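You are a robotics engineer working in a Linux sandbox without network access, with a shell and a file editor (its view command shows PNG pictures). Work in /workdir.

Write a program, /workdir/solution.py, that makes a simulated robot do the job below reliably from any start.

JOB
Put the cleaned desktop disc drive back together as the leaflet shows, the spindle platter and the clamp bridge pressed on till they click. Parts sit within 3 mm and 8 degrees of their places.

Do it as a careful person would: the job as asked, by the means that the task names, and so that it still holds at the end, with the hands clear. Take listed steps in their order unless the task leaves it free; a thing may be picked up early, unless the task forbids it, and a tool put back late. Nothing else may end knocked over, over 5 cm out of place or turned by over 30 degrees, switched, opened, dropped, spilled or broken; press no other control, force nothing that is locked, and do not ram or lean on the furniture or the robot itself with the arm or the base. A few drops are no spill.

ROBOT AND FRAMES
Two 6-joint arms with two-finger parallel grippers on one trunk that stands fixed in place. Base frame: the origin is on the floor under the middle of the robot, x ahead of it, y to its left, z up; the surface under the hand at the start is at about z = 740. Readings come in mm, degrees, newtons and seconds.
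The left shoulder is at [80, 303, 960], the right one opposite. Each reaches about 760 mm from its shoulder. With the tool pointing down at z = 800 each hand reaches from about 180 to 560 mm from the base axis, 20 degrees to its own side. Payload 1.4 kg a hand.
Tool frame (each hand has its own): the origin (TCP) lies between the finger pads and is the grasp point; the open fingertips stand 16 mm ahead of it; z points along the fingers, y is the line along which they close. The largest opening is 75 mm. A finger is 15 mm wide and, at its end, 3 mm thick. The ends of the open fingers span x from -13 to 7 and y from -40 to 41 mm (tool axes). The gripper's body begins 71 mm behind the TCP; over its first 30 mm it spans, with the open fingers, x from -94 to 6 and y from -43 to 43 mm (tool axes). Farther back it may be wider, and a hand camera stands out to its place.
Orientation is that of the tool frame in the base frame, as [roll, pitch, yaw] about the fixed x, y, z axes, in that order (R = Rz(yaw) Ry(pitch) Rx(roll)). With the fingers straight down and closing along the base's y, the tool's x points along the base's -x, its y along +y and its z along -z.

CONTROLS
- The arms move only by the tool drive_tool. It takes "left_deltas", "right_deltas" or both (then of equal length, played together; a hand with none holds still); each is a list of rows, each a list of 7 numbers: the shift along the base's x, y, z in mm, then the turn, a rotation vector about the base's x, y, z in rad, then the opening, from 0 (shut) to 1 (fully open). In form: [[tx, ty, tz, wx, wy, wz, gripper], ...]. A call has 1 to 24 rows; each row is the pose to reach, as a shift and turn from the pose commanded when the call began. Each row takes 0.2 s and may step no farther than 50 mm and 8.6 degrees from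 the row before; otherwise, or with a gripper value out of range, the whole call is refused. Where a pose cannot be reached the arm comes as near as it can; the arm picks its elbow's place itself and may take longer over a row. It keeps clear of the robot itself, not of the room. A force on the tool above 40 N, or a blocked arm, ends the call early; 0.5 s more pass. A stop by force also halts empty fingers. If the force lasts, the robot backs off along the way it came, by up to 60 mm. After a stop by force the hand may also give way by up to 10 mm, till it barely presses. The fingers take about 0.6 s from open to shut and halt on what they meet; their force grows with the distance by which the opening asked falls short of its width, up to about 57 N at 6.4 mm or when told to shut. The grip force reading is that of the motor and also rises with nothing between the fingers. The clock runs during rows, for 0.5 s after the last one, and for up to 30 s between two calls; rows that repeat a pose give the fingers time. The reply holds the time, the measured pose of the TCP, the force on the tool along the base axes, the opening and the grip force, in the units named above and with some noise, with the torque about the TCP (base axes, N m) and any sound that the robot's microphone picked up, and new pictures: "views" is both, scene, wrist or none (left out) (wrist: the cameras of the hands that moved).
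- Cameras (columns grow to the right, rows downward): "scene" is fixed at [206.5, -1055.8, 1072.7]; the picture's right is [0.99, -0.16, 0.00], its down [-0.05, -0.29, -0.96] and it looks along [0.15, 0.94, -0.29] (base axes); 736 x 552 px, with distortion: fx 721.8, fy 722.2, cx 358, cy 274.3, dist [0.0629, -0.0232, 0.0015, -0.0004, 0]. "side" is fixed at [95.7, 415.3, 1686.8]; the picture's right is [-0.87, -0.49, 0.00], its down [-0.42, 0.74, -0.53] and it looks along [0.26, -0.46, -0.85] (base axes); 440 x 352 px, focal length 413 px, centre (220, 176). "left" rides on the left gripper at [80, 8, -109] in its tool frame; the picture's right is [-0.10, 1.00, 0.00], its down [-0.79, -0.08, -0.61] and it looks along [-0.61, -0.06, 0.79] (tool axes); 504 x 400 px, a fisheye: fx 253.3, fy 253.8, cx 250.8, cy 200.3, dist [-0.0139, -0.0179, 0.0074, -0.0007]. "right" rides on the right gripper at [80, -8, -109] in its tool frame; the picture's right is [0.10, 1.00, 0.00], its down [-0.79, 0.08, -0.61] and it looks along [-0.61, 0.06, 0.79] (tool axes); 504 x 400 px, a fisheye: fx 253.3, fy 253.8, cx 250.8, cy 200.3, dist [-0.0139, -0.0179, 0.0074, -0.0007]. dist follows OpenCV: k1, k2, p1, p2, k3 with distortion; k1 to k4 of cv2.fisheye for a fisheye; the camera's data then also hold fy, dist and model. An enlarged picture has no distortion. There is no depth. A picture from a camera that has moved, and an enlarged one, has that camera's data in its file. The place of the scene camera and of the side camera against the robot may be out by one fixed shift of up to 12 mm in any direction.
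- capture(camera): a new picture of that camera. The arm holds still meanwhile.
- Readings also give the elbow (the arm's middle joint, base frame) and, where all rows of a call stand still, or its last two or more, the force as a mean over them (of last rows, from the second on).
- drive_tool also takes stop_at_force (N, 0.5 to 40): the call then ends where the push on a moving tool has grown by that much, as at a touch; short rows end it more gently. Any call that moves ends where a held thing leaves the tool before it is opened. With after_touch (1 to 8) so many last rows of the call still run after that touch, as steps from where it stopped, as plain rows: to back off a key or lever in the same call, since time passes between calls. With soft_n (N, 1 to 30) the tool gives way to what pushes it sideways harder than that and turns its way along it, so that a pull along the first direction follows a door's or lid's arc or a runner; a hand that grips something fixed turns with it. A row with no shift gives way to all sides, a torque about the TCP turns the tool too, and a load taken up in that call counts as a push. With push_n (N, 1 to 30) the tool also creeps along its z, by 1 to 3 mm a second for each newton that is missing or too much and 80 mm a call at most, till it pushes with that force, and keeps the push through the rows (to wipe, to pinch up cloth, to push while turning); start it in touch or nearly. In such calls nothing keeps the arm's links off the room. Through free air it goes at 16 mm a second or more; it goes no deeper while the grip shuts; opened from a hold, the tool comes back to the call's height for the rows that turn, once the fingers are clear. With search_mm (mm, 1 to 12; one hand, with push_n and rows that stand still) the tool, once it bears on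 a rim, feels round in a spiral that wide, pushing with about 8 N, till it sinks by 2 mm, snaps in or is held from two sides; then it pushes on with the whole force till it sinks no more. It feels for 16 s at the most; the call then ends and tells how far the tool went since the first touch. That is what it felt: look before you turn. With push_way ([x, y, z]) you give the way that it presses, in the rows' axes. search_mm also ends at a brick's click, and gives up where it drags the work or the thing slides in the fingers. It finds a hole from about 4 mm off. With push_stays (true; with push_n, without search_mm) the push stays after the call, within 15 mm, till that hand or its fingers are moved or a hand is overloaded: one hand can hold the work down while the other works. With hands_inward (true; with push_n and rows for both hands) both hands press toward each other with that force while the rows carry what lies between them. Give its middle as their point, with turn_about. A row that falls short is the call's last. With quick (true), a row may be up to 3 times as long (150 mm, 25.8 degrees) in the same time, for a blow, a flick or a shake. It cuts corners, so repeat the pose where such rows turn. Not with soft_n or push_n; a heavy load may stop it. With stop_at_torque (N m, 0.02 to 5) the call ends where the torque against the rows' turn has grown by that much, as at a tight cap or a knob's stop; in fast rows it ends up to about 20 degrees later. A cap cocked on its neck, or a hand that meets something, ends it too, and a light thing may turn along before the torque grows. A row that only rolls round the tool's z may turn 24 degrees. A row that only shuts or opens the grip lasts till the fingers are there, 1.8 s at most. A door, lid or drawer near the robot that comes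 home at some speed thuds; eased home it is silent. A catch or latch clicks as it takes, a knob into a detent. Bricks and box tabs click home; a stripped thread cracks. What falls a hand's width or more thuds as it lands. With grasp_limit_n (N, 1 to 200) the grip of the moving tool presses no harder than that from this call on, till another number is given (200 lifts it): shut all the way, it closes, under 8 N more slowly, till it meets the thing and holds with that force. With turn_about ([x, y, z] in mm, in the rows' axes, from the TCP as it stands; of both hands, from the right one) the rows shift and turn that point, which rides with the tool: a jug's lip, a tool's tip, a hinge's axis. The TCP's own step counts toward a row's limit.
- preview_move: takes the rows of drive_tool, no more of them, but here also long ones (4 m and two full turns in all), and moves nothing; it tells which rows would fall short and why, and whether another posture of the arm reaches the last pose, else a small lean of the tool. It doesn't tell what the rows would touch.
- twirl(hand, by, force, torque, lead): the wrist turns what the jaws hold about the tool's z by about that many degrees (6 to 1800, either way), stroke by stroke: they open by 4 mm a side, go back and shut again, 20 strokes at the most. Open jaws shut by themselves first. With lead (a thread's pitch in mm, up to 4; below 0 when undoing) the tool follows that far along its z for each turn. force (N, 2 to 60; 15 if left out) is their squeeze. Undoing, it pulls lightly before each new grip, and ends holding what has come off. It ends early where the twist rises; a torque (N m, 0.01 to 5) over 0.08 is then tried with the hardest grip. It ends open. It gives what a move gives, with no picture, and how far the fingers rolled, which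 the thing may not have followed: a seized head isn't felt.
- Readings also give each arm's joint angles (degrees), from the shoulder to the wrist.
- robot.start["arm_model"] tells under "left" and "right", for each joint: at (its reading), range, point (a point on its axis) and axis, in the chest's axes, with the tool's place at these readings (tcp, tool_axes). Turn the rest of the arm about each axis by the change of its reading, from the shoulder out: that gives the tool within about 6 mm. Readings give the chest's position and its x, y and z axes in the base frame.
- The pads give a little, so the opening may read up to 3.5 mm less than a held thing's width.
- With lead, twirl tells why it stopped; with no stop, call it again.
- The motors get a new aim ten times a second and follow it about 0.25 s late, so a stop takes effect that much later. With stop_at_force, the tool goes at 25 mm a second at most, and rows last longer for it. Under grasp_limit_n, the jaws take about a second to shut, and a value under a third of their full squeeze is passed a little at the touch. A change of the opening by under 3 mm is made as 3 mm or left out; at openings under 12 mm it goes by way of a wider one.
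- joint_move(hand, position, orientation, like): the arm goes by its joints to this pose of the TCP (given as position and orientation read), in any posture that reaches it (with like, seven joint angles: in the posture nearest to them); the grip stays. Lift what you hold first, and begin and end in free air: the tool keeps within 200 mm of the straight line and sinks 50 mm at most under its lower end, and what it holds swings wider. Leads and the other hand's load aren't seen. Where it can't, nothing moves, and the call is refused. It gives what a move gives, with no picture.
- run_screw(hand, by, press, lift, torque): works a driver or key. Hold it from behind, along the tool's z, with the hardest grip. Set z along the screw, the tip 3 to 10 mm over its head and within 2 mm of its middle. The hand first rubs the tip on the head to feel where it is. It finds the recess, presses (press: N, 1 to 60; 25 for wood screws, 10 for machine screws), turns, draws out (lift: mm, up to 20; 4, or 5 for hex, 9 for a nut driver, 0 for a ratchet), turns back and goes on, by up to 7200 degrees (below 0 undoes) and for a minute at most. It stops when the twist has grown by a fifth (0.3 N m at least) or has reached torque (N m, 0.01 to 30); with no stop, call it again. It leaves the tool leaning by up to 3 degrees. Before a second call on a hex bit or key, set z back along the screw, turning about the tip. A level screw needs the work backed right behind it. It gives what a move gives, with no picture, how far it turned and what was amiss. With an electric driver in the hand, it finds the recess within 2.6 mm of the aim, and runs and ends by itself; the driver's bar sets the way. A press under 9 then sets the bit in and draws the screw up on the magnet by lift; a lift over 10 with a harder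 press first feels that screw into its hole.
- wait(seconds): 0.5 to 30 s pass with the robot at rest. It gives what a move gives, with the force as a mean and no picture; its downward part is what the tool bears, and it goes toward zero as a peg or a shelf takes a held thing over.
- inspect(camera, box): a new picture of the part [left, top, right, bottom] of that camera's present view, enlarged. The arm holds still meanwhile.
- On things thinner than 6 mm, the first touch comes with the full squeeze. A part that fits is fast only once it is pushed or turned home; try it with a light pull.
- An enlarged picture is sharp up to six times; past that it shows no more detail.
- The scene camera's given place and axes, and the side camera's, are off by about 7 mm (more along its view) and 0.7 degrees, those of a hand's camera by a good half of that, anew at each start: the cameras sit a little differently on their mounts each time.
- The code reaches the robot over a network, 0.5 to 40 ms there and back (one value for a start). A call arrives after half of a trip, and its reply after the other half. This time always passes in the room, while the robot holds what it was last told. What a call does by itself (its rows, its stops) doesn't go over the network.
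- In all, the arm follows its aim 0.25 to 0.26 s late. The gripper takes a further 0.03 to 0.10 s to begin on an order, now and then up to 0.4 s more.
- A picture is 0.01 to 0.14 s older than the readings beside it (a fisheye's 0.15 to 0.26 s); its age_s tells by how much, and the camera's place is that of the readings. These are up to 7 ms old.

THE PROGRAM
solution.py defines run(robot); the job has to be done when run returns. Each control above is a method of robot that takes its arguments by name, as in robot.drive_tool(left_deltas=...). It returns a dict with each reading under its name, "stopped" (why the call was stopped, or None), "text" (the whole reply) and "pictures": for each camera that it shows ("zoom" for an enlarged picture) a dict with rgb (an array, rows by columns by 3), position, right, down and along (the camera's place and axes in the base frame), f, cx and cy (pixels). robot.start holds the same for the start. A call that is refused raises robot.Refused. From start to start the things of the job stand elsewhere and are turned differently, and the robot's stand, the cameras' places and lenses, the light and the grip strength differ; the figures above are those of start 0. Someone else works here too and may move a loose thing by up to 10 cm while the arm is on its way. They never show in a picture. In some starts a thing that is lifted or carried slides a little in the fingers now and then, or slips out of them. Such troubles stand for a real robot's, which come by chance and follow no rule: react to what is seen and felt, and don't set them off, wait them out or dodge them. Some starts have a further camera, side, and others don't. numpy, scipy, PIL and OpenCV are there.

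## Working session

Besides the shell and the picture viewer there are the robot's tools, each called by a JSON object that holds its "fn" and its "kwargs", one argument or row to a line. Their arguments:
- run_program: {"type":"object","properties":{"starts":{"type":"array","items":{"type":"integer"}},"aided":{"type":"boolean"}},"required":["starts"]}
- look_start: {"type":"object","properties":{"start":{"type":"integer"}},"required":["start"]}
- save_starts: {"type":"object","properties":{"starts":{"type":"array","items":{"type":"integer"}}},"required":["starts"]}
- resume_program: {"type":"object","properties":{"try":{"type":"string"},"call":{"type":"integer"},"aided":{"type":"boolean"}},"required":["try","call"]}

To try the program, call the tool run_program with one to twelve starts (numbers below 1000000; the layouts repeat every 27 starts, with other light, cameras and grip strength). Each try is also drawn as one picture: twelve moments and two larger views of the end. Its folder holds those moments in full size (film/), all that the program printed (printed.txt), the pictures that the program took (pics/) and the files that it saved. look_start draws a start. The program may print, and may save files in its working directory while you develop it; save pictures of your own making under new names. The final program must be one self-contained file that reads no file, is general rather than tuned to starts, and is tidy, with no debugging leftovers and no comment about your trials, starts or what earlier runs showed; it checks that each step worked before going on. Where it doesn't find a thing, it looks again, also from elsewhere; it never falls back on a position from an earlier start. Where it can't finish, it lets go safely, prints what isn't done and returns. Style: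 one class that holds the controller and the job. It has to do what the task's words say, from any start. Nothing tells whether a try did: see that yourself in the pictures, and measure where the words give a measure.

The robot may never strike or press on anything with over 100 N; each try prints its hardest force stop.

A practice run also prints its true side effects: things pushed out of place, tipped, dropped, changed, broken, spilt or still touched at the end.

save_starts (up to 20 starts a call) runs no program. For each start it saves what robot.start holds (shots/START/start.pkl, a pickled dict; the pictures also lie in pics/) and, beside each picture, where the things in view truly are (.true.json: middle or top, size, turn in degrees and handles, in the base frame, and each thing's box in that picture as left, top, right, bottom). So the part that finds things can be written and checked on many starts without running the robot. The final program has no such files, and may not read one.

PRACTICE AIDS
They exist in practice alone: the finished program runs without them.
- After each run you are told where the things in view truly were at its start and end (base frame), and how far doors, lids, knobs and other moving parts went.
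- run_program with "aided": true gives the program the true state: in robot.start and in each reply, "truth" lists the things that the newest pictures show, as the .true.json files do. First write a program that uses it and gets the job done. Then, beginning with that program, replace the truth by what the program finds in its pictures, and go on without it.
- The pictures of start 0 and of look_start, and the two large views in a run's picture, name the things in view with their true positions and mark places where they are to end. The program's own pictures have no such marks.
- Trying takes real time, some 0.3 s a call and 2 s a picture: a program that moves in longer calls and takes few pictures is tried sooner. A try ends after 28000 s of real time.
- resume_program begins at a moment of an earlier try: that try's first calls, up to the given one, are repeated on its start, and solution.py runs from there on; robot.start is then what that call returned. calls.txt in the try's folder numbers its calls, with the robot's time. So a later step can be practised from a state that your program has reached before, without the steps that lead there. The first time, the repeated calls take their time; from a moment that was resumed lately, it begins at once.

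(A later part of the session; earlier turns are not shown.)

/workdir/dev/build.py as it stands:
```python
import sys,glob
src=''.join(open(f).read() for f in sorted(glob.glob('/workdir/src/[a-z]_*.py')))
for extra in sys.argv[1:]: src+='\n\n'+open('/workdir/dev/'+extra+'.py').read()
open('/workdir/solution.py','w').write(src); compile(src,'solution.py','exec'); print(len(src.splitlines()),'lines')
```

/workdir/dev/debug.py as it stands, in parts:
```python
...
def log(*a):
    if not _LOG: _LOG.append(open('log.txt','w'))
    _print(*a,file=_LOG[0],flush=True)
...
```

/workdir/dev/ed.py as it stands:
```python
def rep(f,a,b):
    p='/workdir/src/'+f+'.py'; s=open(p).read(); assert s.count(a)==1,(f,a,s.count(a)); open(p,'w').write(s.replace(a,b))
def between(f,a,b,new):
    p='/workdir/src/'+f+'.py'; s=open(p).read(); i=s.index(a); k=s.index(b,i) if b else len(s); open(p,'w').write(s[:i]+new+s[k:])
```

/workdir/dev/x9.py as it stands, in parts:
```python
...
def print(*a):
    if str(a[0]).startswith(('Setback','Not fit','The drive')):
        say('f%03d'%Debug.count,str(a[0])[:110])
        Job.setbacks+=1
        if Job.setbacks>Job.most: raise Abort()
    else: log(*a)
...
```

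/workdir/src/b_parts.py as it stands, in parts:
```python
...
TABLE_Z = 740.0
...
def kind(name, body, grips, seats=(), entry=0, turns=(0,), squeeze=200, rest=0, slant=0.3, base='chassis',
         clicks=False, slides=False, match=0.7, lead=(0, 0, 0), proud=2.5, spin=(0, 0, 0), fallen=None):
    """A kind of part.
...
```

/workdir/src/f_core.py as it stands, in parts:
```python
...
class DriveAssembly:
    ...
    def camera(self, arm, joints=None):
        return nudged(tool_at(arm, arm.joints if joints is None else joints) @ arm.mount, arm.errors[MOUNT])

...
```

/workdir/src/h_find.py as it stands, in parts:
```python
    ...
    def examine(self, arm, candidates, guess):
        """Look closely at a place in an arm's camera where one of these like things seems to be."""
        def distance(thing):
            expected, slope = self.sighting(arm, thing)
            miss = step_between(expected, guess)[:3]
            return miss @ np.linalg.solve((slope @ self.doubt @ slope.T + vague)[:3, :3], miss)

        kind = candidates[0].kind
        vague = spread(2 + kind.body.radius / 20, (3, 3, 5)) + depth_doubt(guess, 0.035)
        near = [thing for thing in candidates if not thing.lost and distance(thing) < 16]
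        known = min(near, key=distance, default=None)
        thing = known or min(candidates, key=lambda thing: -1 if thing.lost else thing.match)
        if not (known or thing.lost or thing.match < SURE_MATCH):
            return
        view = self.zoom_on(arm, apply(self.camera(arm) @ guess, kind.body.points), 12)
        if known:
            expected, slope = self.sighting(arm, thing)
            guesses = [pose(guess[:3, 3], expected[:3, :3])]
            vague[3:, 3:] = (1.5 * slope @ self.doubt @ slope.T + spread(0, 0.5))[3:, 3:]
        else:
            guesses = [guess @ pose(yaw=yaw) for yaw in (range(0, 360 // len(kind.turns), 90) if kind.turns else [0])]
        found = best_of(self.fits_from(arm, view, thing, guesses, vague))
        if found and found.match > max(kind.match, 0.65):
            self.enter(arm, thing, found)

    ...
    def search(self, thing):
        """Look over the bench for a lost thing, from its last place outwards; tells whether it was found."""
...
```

{"fn": "run_program", "kwargs": {
  "starts": [132,133,134,135,136,137,138,139,140,141,142,143]
}}

```text
start 132: the program ran to its end; ended at 682 s after 666 calls; force stops 0; side effects: none; picture: runs/050_start132/film.png
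truly, at the start (base frame, mm): drive chassis middle [353.0, 172.0, 762.0], turned 96.0 degrees; controller board middle [595.0, -201.0, 753.0], turned -87.0 degrees; rubber damper middle [293.0, -225.0, 744.0], turned -85.0 degrees; rubber damper middle [504.0, 120.0, 744.0], turned 68.0 degrees; rubber damper middle [530.0, 86.0, 744.0], turned -107.0 degrees; rubber damper middle [290.0, -80.0, 744.0], turned -42.0 degrees; motor deck middle [543.0, -52.0, 758.0], turned 6.0 degrees; laser pickup middle [486.0, -241.0, 745.0], turned -67.0 degrees; large gear middle [369.0, -122.0, 747.0], turned 159.0 degrees; small gear middle [436.0, -221.0, 747.0], turned 96.0 degrees; medium gear middle [659.0, -149.0, 747.0], turned 101.0 degrees; disc loader middle [536.0, 360.0, 756.0], turned -101.0 degrees; clamp disc middle [522.0, 179.0, 746.0], turned -168.0 degrees; spindle platter middle [410.0, 21.0, 745.0], turned 131.0 degrees; clamp bridge middle [580.0, 517.0, 753.0], turned -8.0 degrees; flat return box left lid wing middle [361.0, -597.0, 741.0], turned to 0.0 degrees (shut 90.0, open 0.0)
truly, at the end (base frame, mm): drive chassis middle [359.0, 25.0, 762.0], turned -20.0 degrees; controller board middle [366.0, 43.0, 748.0], turned -20.0 degrees; rubber damper middle [316.0, 17.0, 748.0], turned -95.0 degrees; rubber damper middle [345.0, 96.0, 748.0], turned -52.0 degrees; rubber damper middle [387.0, -9.0, 748.0], turned -100.0 degrees; rubber damper middle [416.0, 70.0, 748.0], turned -2.0 degrees; motor deck middle [366.0, 43.0, 761.0], turned -20.0 degrees; laser pickup middle [372.0, 58.0, 760.0], turned -20.0 degrees; large gear middle [309.0, -18.0, 751.0], turned 174.0 degrees; small gear middle [337.0, -29.0, 751.0], turned 73.0 degrees;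 medium gear middle [362.0, -38.0, 751.0], turned 129.0 degrees; disc loader middle [358.0, 21.0, 769.0], turned -20.0 degrees; clamp disc middle [357.0, 16.0, 781.0], turned 160.0 degrees; spindle platter middle [357.0, 17.0, 768.0], turned 118.0 degrees; clamp bridge middle [356.0, 17.0, 781.0], turned -20.0 degrees; flat return box lid flap middle [468.0, -507.0, 741.0], turned to 0.0 degrees (shut 90.0, open 0.0)
truly, parts that move: flat return box left lid wing turns from 90 (shut) to 0 (open) degrees: 0 at the start, 0 to 0 on the way, 0 at the end; flat return box lid flap turns from 90 (shut) to 0 (open) degrees: 0 at the start, 0 to 0 on the way, 0 at the end
f400 The drive is assembled.
moves 16 plunges 15 real 1099 cpu 93

start 133: the program ran to its end; ended at 659 s after 640 calls; force stops 0; side effects: none; picture: runs/050_start133/film.png
truly, at the start (base frame, mm): drive chassis middle [515.0, -62.0, 762.0], turned 23.0 degrees; controller board middle [516.0, -409.0, 753.0], turned -91.0 degrees; rubber damper middle [375.0, -143.0, 744.0], turned 121.0 degrees; rubber damper middle [284.0, -30.0, 744.0], turned 19.0 degrees; rubber damper middle [416.0, -380.0, 744.0], turned -159.0 degrees; rubber damper middle [479.0, -355.0, 744.0], turned 35.0 degrees; motor deck middle [492.0, -267.0, 758.0], turned -94.0 degrees; laser pickup middle [509.0, -536.0, 745.0], turned -48.0 degrees; large gear middle [325.0, -345.0, 747.0], turned 115.0 degrees; small gear middle [352.0, -85.0, 747.0], turned 127.0 degrees; medium gear middle [358.0, -33.0, 747.0], turned -119.0 degrees; disc loader middle [473.0, 135.0, 756.0], turned -90.0 degrees; clamp disc middle [331.0, 27.0, 746.0], turned -112.0 degrees; spindle platter middle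 [318.0, -409.0, 745.0], turned -116.0 degrees; clamp bridge middle [560.0, 284.0, 753.0], turned -34.0 degrees; antistatic pad middle [477.0, 135.0, 747.0], turned -90.0 degrees
truly, at the end (base frame, mm): drive chassis middle [488.0, -71.0, 762.0], turned -20.0 degrees; controller board middle [495.0, -52.0, 748.0], turned -20.0 degrees; rubber damper middle [516.0, -104.0, 748.0], turned -82.0 degrees; rubber damper middle [545.0, -26.0, 748.0], turned 6.0 degrees; rubber damper middle [445.0, -78.0, 748.0], turned -133.0 degrees; rubber damper middle [473.0, 1.0, 748.0], turned -26.0 degrees; motor deck middle [494.0, -52.0, 761.0], turned -20.0 degrees; laser pickup middle [500.0, -37.0, 760.0], turned -20.0 degrees; large gear middle [438.0, -114.0, 751.0], turned 140.0 degrees; small gear middle [466.0, -125.0, 751.0], turned 87.0 degrees; medium gear middle [490.0, -134.0, 751.0], turned -151.0 degrees; disc loader middle [487.0, -74.0, 769.0], turned -20.0 degrees; clamp disc middle [485.0, -78.0, 781.0], turned -108.0 degrees; spindle platter middle [485.0, -78.0, 768.0], turned -112.0 degrees; clamp bridge middle [485.0, -78.0, 781.0], turned 160.0 degrees; antistatic pad middle [516.0, -409.0, 744.0], turned -91.0 degrees
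f096 Setback: the damper is not where it should be.
f401 The drive is assembled.
moves 17 plunges 14 real 1042 cpu 88

start 134: the program ran to its end; ended at 660 s after 624 calls; force stops 0; side effects: none; picture: runs/050_start134/film.png
truly, at the start (base frame, mm): drive chassis middle [461.0, 25.0, 762.0], turned 100.0 degrees; controller board middle [538.0, -316.0, 753.0], turned -99.0 degrees; rubber damper middle [259.0, -220.0, 744.0], turned -137.0 degrees; rubber damper middle [343.0, 24.0, 744.0], turned 94.0 degrees; rubber damper middle [307.0, -63.0, 744.0], turned -99.0 degrees; rubber damper middle [306.0, -488.0, 744.0], turned -45.0 degrees; motor deck middle [461.0, -198.0, 758.0], turned -156.0 degrees; laser pickup middle [422.0, -310.0, 745.0], turned 94.0 degrees; large gear middle [359.0, -201.0, 747.0], turned -87.0 degrees; small gear middle [323.0, -360.0, 747.0], turned 41.0 degrees; medium gear middle [576.0, -162.0, 747.0], turned 106.0 degrees; disc loader middle [456.0, 215.0, 756.0], turned -87.0 degrees; clamp disc middle [251.0, 47.0, 746.0], turned 107.0 degrees; spindle platter middle [524.0, -100.0, 745.0], turned -144.0 degrees; clamp bridge middle [526.0, 359.0, 753.0], turned -18.0 degrees; antistatic pad middle [460.0, 215.0, 747.0], turned -87.0 degrees
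truly, at the end (base frame, mm): drive chassis middle [416.0, -44.0, 762.0], turned 120.0 degrees; controller board middle [398.0, -54.0, 748.0], turned 120.0 degrees; rubber damper middle [453.0, -66.0, 748.0], turned -114.0 degrees; rubber damper middle [343.0, -42.0, 748.0], turned -16.0 degrees; rubber damper middle [415.0, 0.0, 748.0], turned -31.0 degrees; motor deck middle [400.0, -54.0, 761.0], turned 120.0 degrees; laser pickup middle [384.0, -63.0, 760.0], turned 120.0 degrees; large gear middle [482.0, -43.0, 751.0], turned -74.0 degrees; medium gear middle [454.0, 5.0, 751.0], turned 133.0 degrees; disc loader middle [419.0, -42.0, 769.0], turned 120.0 degrees; clamp disc middle [424.0, -40.0, 781.0], turned 71.0 degrees; spindle platter middle [423.0, -40.0, 768.0], turned -37.0 degrees; clamp bridge middle [423.0, -40.0, 781.0], turned -60.0 degrees; antistatic pad middle [526.0, 359.0, 744.0], turned -108.0 degrees; antistatic pad middle [460.0, 215.0, 747.0], turned -87.0 degrees; antistatic pad middle [538.0, -316.0, 744.0], turned -99.0 degrees
truly, parts that move: flat return box lid flap turns from 90 (shut) to 0 (open) degrees: 0 at the start, 0 to 0 on the way, 0 at the end
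f265 Setback: the pickup is not where it should be.
f377 The drive is assembled.
moves 16 plunges 14 real 1020 cpu 84

start 135: the program ran to its end; ended at 624 s after 637 calls; force stops 0; side effects: none; picture: runs/050_start135/film.png
truly, at the start (base frame, mm): drive chassis middle [431.0, -151.0, 762.0], turned 79.0 degrees; controller board middle [617.0, -401.0, 753.0], turned -82.0 degrees; rubber damper middle [494.0, -271.0, 744.0], turned 115.0 degrees; rubber damper middle [366.0, -303.0, 744.0], turned 124.0 degrees; rubber damper middle [464.0, -381.0, 744.0], turned 77.0 degrees; rubber damper middle [500.0, -430.0, 744.0], turned 104.0 degrees; motor deck middle [611.0, -218.0, 754.0], turned -176.0 degrees; laser pickup middle [511.0, -492.0, 745.0], turned 56.0 degrees; large gear middle [366.0, -463.0, 747.0], turned 48.0 degrees; small gear middle [335.0, -559.0, 747.0], turned 113.0 degrees; medium gear middle [654.0, -317.0, 747.0], turned 146.0 degrees; disc loader middle [478.0, 85.0, 756.0], turned -70.0 degrees; clamp disc middle [300.0, -9.0, 746.0], turned 24.0 degrees; spindle platter middle [317.0, -280.0, 745.0], turned 51.0 degrees; clamp bridge middle [506.0, 284.0, 753.0], turned -36.0 degrees; antistatic pad middle [482.0, 86.0, 747.0], turned -70.0 degrees
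truly, at the end (base frame, mm): drive chassis middle [431.0, -151.0, 762.0], turned 79.0 degrees; controller board middle [411.0, -147.0, 748.0], turned 79.0 degrees; rubber damper middle [445.0, -193.0, 748.0], turned -168.0 degrees; rubber damper middle [459.0, -118.0, 748.0], turned 26.0 degrees; rubber damper middle [363.0, -177.0, 748.0], turned -143.0 degrees; motor deck middle [413.0, -148.0, 761.0], turned 79.0 degrees; laser pickup middle [394.0, -144.0, 760.0], turned 79.0 degrees; large gear middle [482.0, -194.0, 751.0], turned 67.0 degrees; small gear middle [488.0, -164.0, 751.0], turned -132.0 degrees; medium gear middle [493.0, -138.0, 751.0], turned 177.0 degrees; disc loader middle [436.0, -153.0, 769.0], turned 79.0 degrees; clamp disc middle [439.0, -152.0, 781.0], turned -29.0 degrees; spindle platter middle [439.0, -153.0, 768.0], turned 70.0 degrees; clamp bridge middle [439.0, -153.0, 781.0], turned -101.0 degrees; antistatic pad middle [506.0, 283.0, 744.0], turned -126.0 degrees; antistatic pad middle [553.0, -284.0, 745.0], turned -89.0 degrees
truly, parts that move: flat return box lid flap turns from 90 (shut) to 0 (open) degrees: 0 at the start, 0 to 0 on the way, 0 at the end
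f386 The drive is assembled.
moves 16 plunges 14 real 1014 cpu 78

start 136: the program ran to its end; ended at 841 s after 796 calls; force stops 0; side effects: none; picture: runs/050_start136/film.png
truly, at the start (base frame, mm): drive chassis middle [585.0, -37.0, 762.0], turned 173.0 degrees; controller board middle [475.0, -360.0, 753.0], turned -107.0 degrees; rubber damper middle [465.0, -58.0, 744.0], turned 169.0 degrees; rubber damper middle [450.0, -288.0, 744.0], turned -173.0 degrees; rubber damper middle [495.0, -465.0, 745.0], turned 114.0 degrees; rubber damper middle [611.0, -176.0, 744.0], turned -84.0 degrees; motor deck middle [514.0, -496.0, 754.0], turned 107.0 degrees; laser pickup middle [425.0, -188.0, 745.0], turned 105.0 degrees; large gear middle [392.0, -4.0, 747.0], turned -38.0 degrees; small gear middle [387.0, -481.0, 747.0], turned -54.0 degrees; medium gear middle [348.0, -207.0, 747.0], turned 116.0 degrees; disc loader middle [552.0, 180.0, 756.0], turned -89.0 degrees; clamp disc middle [429.0, 163.0, 746.0], turned 166.0 degrees; spindle platter middle [744.0, -285.0, 745.0], turned 61.0 degrees; clamp bridge middle [451.0, 320.0, 753.0], turned -18.0 degrees; antistatic pad middle [451.0, 320.0, 744.0], turned -108.0 degrees
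truly, at the end (base frame, mm): drive chassis middle [394.0, -29.0, 762.0], turned 179.0 degrees; controller board middle [394.0, -48.0, 748.0], turned 179.0 degrees; motor deck middle [394.0, -47.0, 761.0], turned 179.0 degrees; laser pickup middle [393.0, -66.0, 760.0], turned 179.0 degrees; large gear middle [427.0, 28.0, 751.0], turned -3.0 degrees; small gear middle [397.0, 29.0, 751.0], turned -45.0 degrees; medium gear middle [371.0, 29.0, 751.0], turned 103.0 degrees; disc loader middle [394.0, -24.0, 769.0], turned 179.0 degrees; clamp disc middle [395.0, -21.0, 781.0], turned 93.0 degrees; spindle platter middle [394.0, -21.0, 768.0], turned 96.0 degrees; clamp bridge middle [394.0, -21.0, 781.0], turned -1.0 degrees; antistatic pad middle [451.0, 320.0, 744.0], turned -108.0 degrees; antistatic pad middle [475.0, -360.0, 744.0], turned -107.0 degrees; antistatic pad middle [556.0, 180.0, 747.0], turned -89.0 degrees; antistatic pad middle [593.0, -235.0, 745.0], turned -90.0 degrees; flat return box lid flap middle [518.0, -707.0, 741.0], turned to 0.0 degrees (shut 90.0, open 0.0)
truly, parts that move: flat return box lid flap turns from 90 (shut) to 0 (open) degrees: 0 at the start, 0 to 0 on the way, 0 at the end
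f153 Setback: the damper is not where it should be.
f472 The drive is assembled.
moves 19 plunges 14 real 1313 cpu 131

start 137: the program ran to its end; ended at 647 s after 635 calls; force stops 0; side effects: none; picture: runs/050_start137/film.png
truly, at the start (base frame, mm): drive chassis middle [517.0, -28.0, 762.0], turned -1.0 degrees; controller board middle [618.0, -300.0, 753.0], turned -82.0 degrees; rubber damper middle [290.0, -219.0, 744.0], turned 95.0 degrees; rubber damper middle [444.0, -290.0, 744.0], turned 43.0 degrees; rubber damper middle [357.0, -270.0, 744.0], turned -159.0 degrees; rubber damper middle [655.0, -246.0, 744.0], turned -172.0 degrees; motor deck middle [316.0, -34.0, 748.0], turned 83.0 degrees; laser pickup middle [399.0, -201.0, 745.0], turned -74.0 degrees; large gear middle [329.0, -453.0, 747.0], turned 16.0 degrees; small gear middle [493.0, -321.0, 747.0], turned -143.0 degrees; medium gear middle [468.0, -159.0, 747.0], turned 115.0 degrees; disc loader middle [465.0, 193.0, 756.0], turned -80.0 degrees; clamp disc middle [310.0, 60.0, 746.0], turned -104.0 degrees; spindle platter middle [532.0, -467.0, 745.0], turned -29.0 degrees; clamp bridge middle [481.0, 372.0, 753.0], turned -13.0 degrees; antistatic pad middle [469.0, 193.0, 747.0], turned -80.0 degrees
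truly, at the end (base frame, mm): drive chassis middle [399.0, -22.0, 762.0], turned -120.0 degrees; controller board middle [416.0, -32.0, 748.0], turned -120.0 degrees; rubber damper middle [399.0, 22.0, 748.0], turned 106.0 degrees; rubber damper middle [434.0, -86.0, 748.0], turned 138.0 degrees; rubber damper middle [472.0, -20.0, 748.0], turned -112.0 degrees; rubber damper middle [361.0, -44.0, 748.0], turned -125.0 degrees; motor deck middle [415.0, -31.0, 761.0], turned -120.0 degrees; laser pickup middle [431.0, -39.0, 760.0], turned -120.0 degrees; large gear middle [366.0, 35.0, 751.0], turned 99.0 degrees; small gear middle [350.0, 10.0, 751.0], turned -84.0 degrees; medium gear middle [337.0, -13.0, 751.0], turned 150.0 degrees; disc loader middle [395.0, -20.0, 769.0], turned -120.0 degrees; clamp disc middle [393.0, -18.0, 781.0], turned 124.0 degrees; spindle platter middle [392.0, -17.0, 768.0], turned -66.0 degrees; clamp bridge middle [392.0, -18.0, 781.0], turned -120.0 degrees; antistatic pad middle [481.0, 372.0, 744.0], turned -103.0 degrees
truly, parts that move: flat return box lid flap turns from 90 (shut) to 0 (open) degrees: 0 at the start, 0 to 0 on the way, 0 at the end
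f390 The drive is assembled.
moves 16 plunges 14 real 1061 cpu 90

start 138: the program ran to its end; ended at 659 s after 642 calls; force stops 0; side effects: none; picture: runs/050_start138/film.png
truly, at the start (base frame, mm): drive chassis middle [464.0, 74.0, 762.0], turned -95.0 degrees; controller board middle [551.0, -214.0, 753.0], turned -77.0 degrees; rubber damper middle [579.0, 74.0, 744.0], turned -55.0 degrees; rubber damper middle [456.0, -291.0, 744.0], turned 45.0 degrees; rubber damper middle [302.0, 74.0, 744.0], turned -43.0 degrees; rubber damper middle [543.0, -397.0, 744.0], turned -41.0 degrees; motor deck middle [385.0, -384.0, 748.0], turned 142.0 degrees; laser pickup middle [388.0, -225.0, 745.0], turned 97.0 degrees; large gear middle [531.0, -62.0, 747.0], turned 45.0 degrees; small gear middle [320.0, -120.0, 747.0], turned 47.0 degrees; medium gear middle [470.0, -231.0, 747.0], turned 41.0 degrees; disc loader middle [484.0, 280.0, 756.0], turned -86.0 degrees; clamp disc middle [312.0, 306.0, 746.0], turned -67.0 degrees; spindle platter middle [648.0, -289.0, 745.0], turned 32.0 degrees; clamp bridge middle [501.0, 413.0, 753.0], turned -7.0 degrees; antistatic pad middle [543.0, -135.0, 745.0], turned -90.0 degrees
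truly, at the end (base frame, mm): drive chassis middle [400.0, -20.0, 762.0], turned -100.0 degrees; controller board middle [420.0, -23.0, 748.0], turned -100.0 degrees; rubber damper middle [468.0, 6.0, 748.0], turned 110.0 degrees; rubber damper middle [385.0, 22.0, 748.0], turned -25.0 degrees; rubber damper middle [454.0, -68.0, 748.0], turned 8.0 degrees; motor deck middle [418.0, -23.0, 761.0], turned -100.0 degrees; laser pickup middle [436.0, -27.0, 760.0], turned -100.0 degrees; large gear middle [349.0, 22.0, 751.0], turned -163.0 degrees; small gear middle [343.0, -7.0, 751.0], turned 55.0 degrees; medium gear middle [339.0, -33.0, 751.0], turned 86.0 degrees; disc loader middle [395.0, -19.0, 769.0], turned -100.0 degrees; clamp disc middle [393.0, -19.0, 781.0], turned -71.0 degrees; spindle platter middle [392.0, -19.0, 768.0], turned 88.0 degrees; clamp bridge middle [392.0, -18.0, 781.0], turned -100.0 degrees; antistatic pad middle [501.0, 412.0, 744.0], turned -97.0 degrees; antistatic pad middle [488.0, 280.0, 747.0], turned -86.0 degrees
truly, parts that move: flat return box lid flap turns from 90 (shut) to 0 (open) degrees: 0 at the start, 0 to 0 on the way, 0 at the end
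f397 The drive is assembled.
moves 16 plunges 14 real 1033 cpu 87

start 139: the program ran to its end; ended at 757 s after 698 calls; force stops 0; side effects: none; picture: runs/050_start139/film.png
truly, at the start (base frame, mm): drive chassis middle [423.0, 60.0, 762.0], turned 121.0 degrees; controller board middle [556.0, -219.0, 753.0], turned -112.0 degrees; rubber damper middle [397.0, 306.0, 744.0], turned 60.0 degrees; rubber damper middle [656.0, -299.0, 744.0], turned -87.0 degrees; rubber damper middle [646.0, 142.0, 744.0], turned -144.0 degrees; rubber damper middle [350.0, -222.0, 744.0], turned 103.0 degrees; motor deck middle [627.0, 34.0, 748.0], turned 141.0 degrees; laser pickup middle [475.0, -94.0, 745.0], turned -123.0 degrees; large gear middle [440.0, -222.0, 747.0], turned -14.0 degrees; small gear middle [678.0, -76.0, 747.0], turned -124.0 degrees; medium gear middle [353.0, -129.0, 747.0], turned -52.0 degrees; disc loader middle [537.0, 305.0, 756.0], turned -102.0 degrees; clamp disc middle [421.0, 452.0, 746.0], turned -97.0 degrees; spindle platter middle [423.0, -327.0, 745.0], turned 92.0 degrees; clamp bridge middle [546.0, 439.0, 753.0], turned -3.0 degrees; flat return box left lid wing middle [411.0, -647.0, 741.0], turned to 0.0 degrees (shut 90.0, open 0.0)
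truly, at the end (base frame, mm): drive chassis middle [417.0, 1.0, 762.0], turned -61.0 degrees; controller board middle [435.0, 11.0, 748.0], turned -61.0 degrees; rubber damper middle [490.0, -2.0, 748.0], turned 0.0 degrees; rubber damper middle [380.0, 23.0, 748.0], turned -138.0 degrees; rubber damper middle [453.0, 64.0, 748.0], turned 101.0 degrees; motor deck middle [434.0, 11.0, 761.0], turned -61.0 degrees; laser pickup middle [449.0, 19.0, 760.0], turned -61.0 degrees; large gear middle [351.0, 0.0, 751.0], turned 9.0 degrees; small gear middle [366.0, -25.0, 751.0], turned -113.0 degrees; medium gear middle [378.0, -48.0, 751.0], turned -41.0 degrees; disc loader middle [415.0, -1.0, 769.0], turned -61.0 degrees; clamp disc middle [411.0, -4.0, 781.0], turned -97.0 degrees; spindle platter middle [410.0, -3.0, 768.0], turned -172.0 degrees; clamp bridge middle [410.0, -3.0, 781.0], turned -61.0 degrees; antistatic pad middle [546.0, 438.0, 744.0], turned -93.0 degrees; antistatic pad middle [541.0, 304.0, 747.0], turned -102.0 degrees
truly, parts that move: flat return box left lid wing turns from 90 (shut) to 0 (open) degrees: 0 at the start, 0 to 0 on the way, 0 at the end; flat return box lid flap turns from 90 (shut) to 0 (open) degrees: 0 at the start, 0 to 0 on the way, 0 at the end
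f145 Setback: the damper was not gripped well.
f407 The drive is assembled.
moves 19 plunges 14 real 1137 cpu 95

start 140: the program ran to its end; ended at 740 s after 667 calls; force stops 0; side effects: none; picture: runs/050_start140/film.png
truly, at the start (base frame, mm): drive chassis middle [486.0, 135.0, 762.0], turned 94.0 degrees; controller board middle [498.0, -215.0, 753.0], turned -90.0 degrees; rubber damper middle [428.0, -235.0, 744.0], turned 154.0 degrees; rubber damper middle [391.0, 14.0, 744.0], turned -122.0 degrees; rubber damper middle [243.0, 182.0, 744.0], turned -2.0 degrees; rubber damper middle [299.0, 97.0, 744.0], turned 73.0 degrees; motor deck middle [503.0, -107.0, 758.0], turned -24.0 degrees; laser pickup middle [496.0, -349.0, 745.0], turned 13.0 degrees; large gear middle [391.0, -335.0, 747.0], turned -100.0 degrees; small gear middle [246.0, -79.0, 747.0], turned -91.0 degrees; medium gear middle [333.0, -211.0, 747.0], turned 144.0 degrees; disc loader middle [421.0, 304.0, 756.0], turned -96.0 degrees; clamp disc middle [337.0, -10.0, 746.0], turned 15.0 degrees; spindle platter middle [277.0, -26.0, 745.0], turned 143.0 degrees; clamp bridge middle [403.0, 475.0, 753.0], turned -24.0 degrees; antistatic pad middle [425.0, 304.0, 747.0], turned -96.0 degrees
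truly, at the end (base frame, mm): drive chassis middle [416.0, 47.0, 762.0], turned 60.0 degrees; controller board middle [399.0, 57.0, 748.0], turned 60.0 degrees; rubber damper middle [381.0, 111.0, 748.0], turned -159.0 degrees; rubber damper middle [454.0, 68.0, 748.0], turned -125.0 degrees; rubber damper middle [415.0, 3.0, 748.0], turned 104.0 degrees; rubber damper middle [343.0, 45.0, 748.0], turned -158.0 degrees; motor deck middle [399.0, 56.0, 761.0], turned 60.0 degrees; laser pickup middle [383.0, 65.0, 760.0], turned 60.0 degrees; large gear middle [450.0, -9.0, 751.0], turned -41.0 degrees; small gear middle [464.0, 16.0, 751.0], turned -41.0 degrees; medium gear middle [478.0, 39.0, 751.0], turned 169.0 degrees; disc loader middle [420.0, 45.0, 769.0], turned 60.0 degrees; clamp disc middle [422.0, 43.0, 781.0], turned 88.0 degrees; spindle platter middle [423.0, 42.0, 768.0], turned 169.0 degrees; clamp bridge middle [423.0, 43.0, 781.0], turned -120.0 degrees; antistatic pad middle [403.0, 474.0, 744.0], turned -113.0 degrees
f398 The drive is assembled.
moves 17 plunges 14 real 1115 cpu 101

start 141: the program ran to its end; ended at 929 s after 827 calls; force stops 1, the hardest at 40 N; side effects: none; picture: runs/050_start141/film.png
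truly, at the start (base frame, mm): drive chassis middle [482.0, -40.0, 762.0], turned -97.0 degrees; controller board middle [553.0, -331.0, 753.0], turned -88.0 degrees; rubber damper middle [653.0, -182.0, 744.0], turned 145.0 degrees; rubber damper middle [686.0, -234.0, 744.0], turned 166.0 degrees; rubber damper middle [412.0, -215.0, 744.0], turned -22.0 degrees; rubber damper middle [769.0, -236.0, 744.0], turned 58.0 degrees; motor deck middle [468.0, -479.0, 748.0], turned -162.0 degrees; laser pickup middle [335.0, -180.0, 745.0], turned 90.0 degrees; large gear middle [672.0, -8.0, 747.0], turned -4.0 degrees; small gear middle [502.0, -184.0, 747.0], turned 26.0 degrees; medium gear middle [379.0, -319.0, 747.0], turned 93.0 degrees; disc loader middle [571.0, 147.0, 756.0], turned -72.0 degrees; clamp disc middle [343.0, -51.0, 746.0], turned 124.0 degrees; spindle platter middle [687.0, -417.0, 745.0], turned -99.0 degrees; clamp bridge middle [664.0, 284.0, 753.0], turned -3.0 degrees; antistatic pad middle [593.0, -235.0, 745.0], turned -90.0 degrees
truly, at the end (base frame, mm): drive chassis middle [449.0, -10.0, 762.0], turned -141.0 degrees; controller board middle [461.0, -25.0, 748.0], turned -141.0 degrees; rubber damper middle [405.0, -16.0, 748.0], turned 180.0 degrees; rubber damper middle [458.0, -82.0, 748.0], turned 34.0 degrees; motor deck middle [460.0, -25.0, 761.0], turned -141.0 degrees; laser pickup middle [471.0, -40.0, 760.0], turned -141.0 degrees; large gear middle [438.0, 55.0, 751.0], turned -19.0 degrees; small gear middle [414.0, 36.0, 751.0], turned 67.0 degrees; medium gear middle [394.0, 20.0, 751.0], turned 143.0 degrees; disc loader middle [446.0, -6.0, 769.0], turned -141.0 degrees; clamp disc middle [443.0, -3.0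, 781.0], turned 139.0 degrees; spindle platter middle [443.0, -4.0, 768.0], turned -61.0 degrees; clamp bridge middle [444.0, -3.0, 781.0], turned 39.0 degrees; antistatic pad middle [553.0, -331.0, 744.0], turned -88.0 degrees; antistatic pad middle [593.0, -235.0, 745.0], turned -90.0 degrees; antistatic pad middle [575.0, 149.0, 747.0], turned -72.0 degrees
f111 Setback: the bridge has slid in the fingers.
f135 Setback: the damper is not where it should be.
f432 Setback: the bridge is not where it should be.
f501 The drive is assembled.
moves 26 plunges 14 real 1306 cpu 110

start 142: the program ran to its end; ended at 774 s after 684 calls; force stops 0; side effects: none; picture: runs/050_start142/film.png
truly, at the start (base frame, mm): drive chassis middle [532.0, -9.0, 762.0], turned 171.0 degrees; controller board middle [414.0, -244.0, 753.0], turned -61.0 degrees; rubber damper middle [293.0, -141.0, 744.0], turned 59.0 degrees; rubber damper middle [435.0, -447.0, 744.0], turned -11.0 degrees; rubber damper middle [271.0, -98.0, 744.0], turned -87.0 degrees; rubber damper middle [640.0, -333.0, 744.0], turned 50.0 degrees; motor deck middle [405.0, -358.0, 748.0], turned -166.0 degrees; laser pickup middle [309.0, -371.0, 745.0], turned 3.0 degrees; large gear middle [400.0, -19.0, 747.0], turned -33.0 degrees; small gear middle [384.0, -75.0, 747.0], turned 21.0 degrees; medium gear middle [315.0, -89.0, 747.0], turned -166.0 degrees; disc loader middle [425.0, 204.0, 756.0], turned -78.0 degrees; clamp disc middle [274.0, 215.0, 746.0], turned 46.0 degrees; spindle platter middle [463.0, -148.0, 745.0], turned -101.0 degrees; clamp bridge middle [603.0, 351.0, 753.0], turned -6.0 degrees; antistatic pad middle [429.0, 205.0, 747.0], turned -78.0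 degrees
truly, at the end (base frame, mm): drive chassis middle [417.0, 26.0, 762.0], turned -100.0 degrees; controller board middle [436.0, 22.0, 748.0], turned -99.0 degrees; rubber damper middle [484.0, 53.0, 748.0], turned 31.0 degrees; rubber damper middle [471.0, -21.0, 748.0], turned 146.0 degrees; rubber damper middle [401.0, 68.0, 748.0], turned -91.0 degrees; rubber damper middle [388.0, -7.0, 748.0], turned 34.0 degrees; motor deck middle [436.0, 24.0, 761.0], turned -100.0 degrees; laser pickup middle [453.0, 21.0, 760.0], turned -100.0 degrees; large gear middle [365.0, 68.0, 751.0], turned -48.0 degrees; small gear middle [360.0, 38.0, 751.0], turned 65.0 degrees; medium gear middle [355.0, 12.0, 751.0], turned -165.0 degrees; disc loader middle [413.0, 27.0, 769.0], turned -100.0 degrees; clamp disc middle [409.0, 28.0, 781.0], turned 66.0 degrees; spindle platter middle [409.0, 28.0, 768.0], turned -152.0 degrees; clamp bridge middle [409.0, 28.0, 781.0], turned -100.0 degrees; antistatic pad middle [414.0, -244.0, 744.0], turned -61.0 degrees
f155 Setback: the damper has slipped out of the fingers.
f183 Setback: the yellow gear is not where it should be.
f245 Setback: the deck has slipped out of the fingers.
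f393 The drive is assembled.
moves 20 plunges 14 real 1193 cpu 141

start 143: the program ran to its end; ended at 744 s after 757 calls; force stops 0; side effects: none; picture: runs/050_start143/film.png
truly, at the start (base frame, mm): drive chassis middle [298.0, 176.0, 762.0], turned 1.0 degrees; controller board middle [469.0, -81.0, 753.0], turned -62.0 degrees; rubber damper middle [422.0, -6.0, 744.0], turned -173.0 degrees; rubber damper middle [406.0, 152.0, 744.0], turned -103.0 degrees; rubber damper middle [471.0, -171.0, 744.0], turned 173.0 degrees; rubber damper middle [603.0, -74.0, 744.0], turned 129.0 degrees; motor deck middle [322.0, -251.0, 756.0], turned 84.0 degrees; large gear middle [299.0, -73.0, 747.0], turned -39.0 degrees; small gear middle [593.0, 62.0, 747.0], turned 100.0 degrees; medium gear middle [547.0, 198.0, 747.0], turned -129.0 degrees; disc loader middle [351.0, 389.0, 756.0], turned -76.0 degrees; clamp disc middle [382.0, 605.0, 746.0], turned 127.0 degrees; spindle platter middle [504.0, 100.0, 745.0], turned 140.0 degrees; clamp bridge middle [418.0, 542.0, 753.0], turned -2.0 degrees; antistatic pad middle [354.0, 390.0, 747.0], turned -76.0 degrees; flat return box lid flap middle [418.0, -457.0, 741.0], turned to 0.0 degrees (shut 90.0, open 0.0)
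truly, at the end (base frame, mm): drive chassis middle [327.0, 67.0, 762.0], turned 59.0 degrees; controller board middle [310.0, 78.0, 748.0], turned 59.0 degrees; motor deck middle [311.0, 77.0, 761.0], turned 60.0 degrees; laser pickup middle [296.0, 86.0, 760.0], turned 60.0 degrees; large gear middle [361.0, 11.0, 751.0], turned -27.0 degrees; small gear middle [376.0, 36.0, 751.0], turned 87.0 degrees; medium gear middle [389.0, 59.0, 751.0], turned -146.0 degrees; disc loader middle [330.0, 66.0, 769.0], turned 60.0 degrees; clamp disc middle [334.0, 63.0, 781.0], turned 42.0 degrees; spindle platter middle [334.0, 64.0, 768.0], turned -162.0 degrees; clamp bridge middle [334.0, 63.0, 781.0], turned -121.0 degrees; antistatic pad middle [354.0, 390.0, 747.0], turned -76.0 degrees; flat return box lid flap middle [418.0, -457.0, 741.0], turned to 0.0 degrees (shut 90.0, open 0.0); flat return box left lid wing middle [311.0, -547.0, 741.0], turned to 0.0 degrees (shut 90.0, open 0.0); antistatic pad middle [418.0, 541.0, 744.0], turned -92.0 degrees; flat return box lid middle [418.0, -551.0, 741.0], turned to 0.0 degrees (shut 90.0, open 0.0)
truly, parts that move: flat return box lid flap turns from 90 (shut) to 0 (open) degrees: 0 at the start, 0 to 0 on the way, 0 at the end; flat return box left lid wing turns from 90 (shut) to 0 (open) degrees: 0 at the start, 0 to 0 on the way, 0 at the end; flat return box lid turns from 90 (shut) to 0 (open) degrees: 0 at the start, 0 to 0 on the way, 0 at the end
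f180 Setback: the damper was not gripped well.
f332 Setback: there is no way to go on with the pickup.
f475 The drive is assembled.
moves 16 plunges 14 real 1249 cpu 128
```

```bash
cd /workdir; grep -n -B14 -A8 "   ! [^N]" runs/050_start141/log.txt | cut -c1-220 | head -60; echo; grep -E "seated pickup" runs/0{49,50}_start*/log.txt | cut -c6-90
```

```text
246-  offset [ -0.9   0.2  13.9  -0.2   0.2 -96.1] [-0.9, -0.9, -0.5]
247-  bear 3.5 [0.0, 0.0, 3.0] [-0.4 -0.2 -0.4]
248-  bear 1 [-1.3, -1.5, -0.1] [0.  1.1 1.8]
249-   f195 r damper m=0.80 n=146 s=0.9 [-0.1  1.8  1.4] [-0.1 -1.  -0.6]
250-   f196 r chassis m=0.85 n=483 s=0.4 [0.2 0.  0.1] [-0. -0. -0.]
251-   f197 r board m=0.99 n=301 s=0.9 [0.5 0.2 0.4] [ 0.1 -0.2 -0. ]
252-  offset [ -0.1  -0.    1.1   0.2  -0.5 -96.2] [-1.3, -1.5, -0.1]
253-   f198 r chassis m=0.85 n=499 s=1.0 [-0.5 -0.6  0.6] [-0.1  0.1 -0. ]
254-   f199 r board m=0.99 n=290 s=1.2 [-0.1 -0.4  1.1] [-0.  -0.1 -0. ]
255-   f200 r damper m=0.93 n=161 s=0.8 [-0.1  0.4 -1. ] [-0.9  0.2 -0. ]
256-  seated damper [  0.3   0.    0.   -0.3   0.3 -96.3]
257-== damper R0 w13 SEAT [0.9] t=384 real 545 call 332
258-   f201 r damper m=0.96 n=169 s=0.6 [-0.9  0.4  0.3] [0.1 0.3 0. ]
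259-   f202 r damper m=0.91 n=191 s=0.6 [0.4 0.1 0.1] [0.  0.1 0. ]
260:   ! stopped in row 1 (right hand): the force on the tool passed its limit at 40 N (the readings are from after the stop); the commanded pose is now the measured one []
261-  shut w 9.6 F 12.0
262-   f203 r damper m=0.78 n=156 s=0.9 [-0.7 -0.5  1.5] [2.4 0.8 0.3]
263-   f204 r damper m=0.74 n=154 s=0.9 [-0.   0.3  0.2] [ 2.5 -0.4  1.2]
264-  picked w 9.6 F 11.9 [ 1.   0.  -0.5] [ 0.4  0.1 -0.3]
265-   f205 r chassis m=0.90 n=695 s=0.5 [ 0.5 -0.1  0.3] [ 0.   0.  -0.2]
266-   f206 r board m=0.92 n=62 s=0.7 [ 0.2 -0.4  0.1] [ 0.1  0.4 -0. ]
267-  offset [   0.3   -0.3   36.8    0.8   -0.3 -155.3] [0.4, 0.3, -0.4]
268-   f207 r damper m=0.83 n=154 s=0.8 [-0.3  0.2  0.5] [ 2.5 -0.2  0.6]

049_start120/log.txt:  seated pickup [ 0.  -0.4  0.  -0.7  0.  -0. ]
049_start121/log.txt:  seated pickup [ 0.1  0.2 -0.1  1.1 -0.2  0.1]
049_start122/log.txt:  seated pickup [ 0.1  0.1  0.3 -0.6  0.2 -0. ]
049_start123/log.txt:  seated pickup [ 0.   0.3  0.4  0.1 -0.5 -0.1]
049_start124/log.txt:  seated pickup [ 0.   0.6 -0.2  0.7 -0.1 -0. ]
049_start125/log.txt:  seated pickup [ 0.3 -0.7 -0.  -1.2  0.  -0.2]
049_start126/log.txt:  seated pickup [-0.2  0.  -0.1 -0.  -0.4  0.1]
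049_start127/log.txt:  seated pickup [ 0.   0.3 -0.5  0.4 -0.7  0.1]
049_start128/log.txt:  seated pickup [-0.2  0.1 -0.1  1.4 -0.1  0. ]
049_start129/log.txt:  seated pickup [-0.1  0.4 -0.2 -0.6 -0.4  0.2]
049_start130/log.txt:  seated pickup [-0.2 -0.2 -0.4  1.8  0.2 -0.2]
049_start131/log.txt:  seated pickup [-0.4  0.3  0.1 -0.9 -0.2 -0. ]
050_start132/log.txt:  seated pickup [ 0.2 -0.7 -0.2 -1.3 -0.1 -0.1]
050_start133/log.txt:  seated pickup [-0.1 -1.   0.2 -1.  -0.1 -0.1]
050_start134/log.txt:  seated pickup [ 0.1 -0.  -0.   1.  -0.1 -0.4]
050_start135/log.txt:  seated pickup [ 0.3  0.2  0.   0.7 -0.1 -0.2]
050_start136/log.txt:  seated pickup [ 0.   0.1 -0.2  1.7 -0.1 -0.2]
050_start137/log.txt:  seated pickup [ 0.  -0.2 -0.  -1.7  0.1  0.1]
050_start138/log.txt:  seated pickup [ 0.1  0.1 -0.5  0.3 -1.4  0.1]
050_start139/log.txt:  seated pickup [ 0.5 -0.4 -0.  -0.9 -0.   0. ]
050_start140/log.txt:  seated pickup [0.1 0.4 0.2 0.1 0.5 0.1]
050_start141/log.txt:  seated pickup [ 0.5  0.5 -0.1  1.9 -0.3 -0.2]
050_start142/log.txt:  seated pickup [-0.1 -0.1  0.1 -0.2 -0.1 -0.1]
050_start143/log.txt:  seated pickup [ 0.2 -0.5 -0.5  0.   0.5  0.1]
```

```bash
cd /workdir && grep -n -E "^==|Setback|^lost|pickup spot" runs/050_start143/log.txt | cut -c1-130 | head -60
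```

```text
6:   f006 l pickup spot NEW m=0.60 n=25 at [362.9 577.8 744.9]
7:   f007 l pickup spot NEW m=0.43 n=49 at [ 197.  -101.2  790. ]
34:   f034 l pickup spot NEW m=0.44 n=53 at [184.2 204.2 728.5]
35:   f035 l pickup spot NEW m=0.45 n=47 at [188.   65.1 742.5]
65:   f065 r pickup spot NEW m=0.34 n=118 at [ 707.6 -615.3  723.9]
86:   f086 l pickup spot NEW m=0.50 n=62 at [ 192.7 -182.8  766.4]
113:   f113 l pickup spot NEW m=0.41 n=106 at [191.4 152.  757.4]
114:   f114 l pickup spot NEW m=0.46 n=49 at [182.5  28.8 763.4]
133:   f133 r pickup spot NEW m=0.77 n=48 at [ 686.8 -658.   788.6]
141:lost [] off []
142:== chassis L0 w14 >(326,66,59) [0.2] t=100 real 363 call 171
151:== board R10 w26 SEAT [2.4] t=140 real 391 call 190
175:== damper L-10 w13 SEAT [0.5] t=177 real 435 call 224
205:== damper L-10 w13 SEAT [0.6] t=216 real 482 call 261
211:f180 Setback: the damper was not gripped well.
212:== damper L0 w13 SEAT [1.0] t=236 real 495 call 274
242:== damper R0 w13 SEAT [0.1] t=265 real 539 call 307
272:== damper R28 w13 SEAT [2.3] t=303 real 583 call 344
302:== yellow gear L10 w13 SEAT [0.2] t=333 real 629 call 378
331:== red gear L28 w13 SEAT [1.8] t=372 real 678 call 414
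365:== white gear R0 w13 SEAT [0.0] t=406 real 728 call 449
394:== deck R0 w26 SEAT [2.0] t=443 real 781 call 483
423:== platter L0 w28 SEAT [0.2] t=473 real 831 call 516
455:f332 Setback: there is no way to go on with the pickup.
461:   f338 l pickup spot NEW m=0.90 n=55 at [ 347.5 -244.1  736.1]
481:   f358 r pickup spot s=2.1 m=0.87 n=154 at [ 348.4 -240.4  733.8]
486:   f363 r pickup spot s=2.8 m=0.94 n=209 at [ 347.9 -237.1  736.2]
488:lost [] off []
489:== pickup R0 w22 SEAT [1.3] t=562 real 997 call 603
523:== loader L0 w55 SEAT [1.3] t=594 real 1052 call 635
569:== bridge L0 w40 SEAT [1.8] t=654 real 1121 call 679
615:== clamp L0 w33 SEAT [0.0] t=701 real 1194 call 721
```

```bash
cd /workdir && python3 - <<'EOF'
import re,glob,collections
rest={'board':9,'deck':4,'loader':7,'bridge':9}
z=[]
for f in glob.glob('runs/0[45][0-9]_start*/log.txt'):
    for l in open(f):
        m=re.search(r'f(\d+) . (.*) spot (\S+) m=(\S+) n=(\d+) at \[ *(\S+) +(\S+) +(\S+)',l.replace(']',' '))
        if m and float(m[4])>0.68: z.append((float(m[8])-740-rest.get(m[2],0),m[2],m[3],m[4],m[5],m[6],m[7],f[5:17],m[1]))
z.sort(); print(len(z))
for a in z[:8]+z[-16:]: print('%.0f'%a[0],*a[1:])
EOF
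grep -n -E "^ *(33[0-9]|34[0-2])\b" runs/050_start141/calls.txt | cut -c1-260
```

```text
4491
-44 bridge s=65.2 0.99 24 454.3 275. 046_start113 020
-40 bridge s=32.9 0.86 13 620.4 199.9 045_start28/ 033
-26 loader s=1.7 0.92 212 556. 259.6 046_start119 041
-24 bridge NEW 0.84 310 559. 367.4 043_start91/ 004
-24 deck NEW 0.86 53 587.6 -36.2 046_start109 038
-24 bridge s=8.2 0.74 146 459.9 451.7 049_start125 045
-23 bridge s=7.5 0.79 230 564.4 382.9 048_start118 085
-23 bridge s=7.1 0.79 228 562.8 384.1 046_start118 082
18 chassis NEW 0.84 768 446.1 -159.7 046_start108 001
18 deck NEW 0.72 264 482.9 -234.6 046_start119 003
19 bridge NEW 0.73 224 447.7 405.3 050_start138 004
20 pickup NEW 0.86 100 423.3 -211.8 045_start28/ 007
21 loader NEW 0.83 448 587.6 122.6 050_start141 001
21 loader NEW 0.81 455 582.3 121.4 046_start114 001
22 bridge s=10.2 0.77 108 510.3 226.2 043_start99/ 053
23 loader NEW 0.83 425 589. 122.1 045_start60/ 001
23 chassis NEW 0.94 755 441. -159.6 050_start135 001
24 bridge s=10.8 0.74 108 509.2 225.8 045_start45/ 054
25 bridge s=15.1 0.69 217 641. 246.4 045_start6/l 050
25 loader NEW 0.85 437 582.7 122.3 045_start6/l 001
26 bridge NEW 0.76 248 508.3 428.7 049_start130 004
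28 bridge NEW 0.75 174 461.9 465.7 049_start131 004
33 chassis s=1.9 0.90 439 365.1 202.6 050_start132 051
49 pickup NEW 0.77 48 686.8 -658. 050_start143 133
330:330 384.0 s drive_tool
331:331 384.0 s inspect
332:332 384.2 s inspect
333:333 387.3 s drive_tool
334:334 387.3 s inspect
335:335 388.9 s drive_tool
336:336 388.9 s inspect
337:337 389.9 s drive_tool
338:338 390.8 s drive_tool
339:339 392.1 s drive_tool
340:340 393.6 s drive_tool
341:341 393.6 s inspect
342:342 395.4 s drive_tool
```

```bash
cd /workdir && export OMP_NUM_THREADS=1 OPENBLAS_NUM_THREADS=1 && python3 - <<'EOF'
exec(open('/workdir/dev/ed.py').read())
rep('h_find',"""        if found and found.match > max(kind.match, 0.65):
            self.enter""","""        on_table = found and abs((self.camera(arm) @ found.place)[2, 3] - TABLE_Z - kind.rest) < 40
        if on_table and found.match > max(kind.match, 0.65):
            self.enter""")
EOF
python3 dev/build.py debug x9; cp -r src src_old_11
```

```text
2189 lines
```

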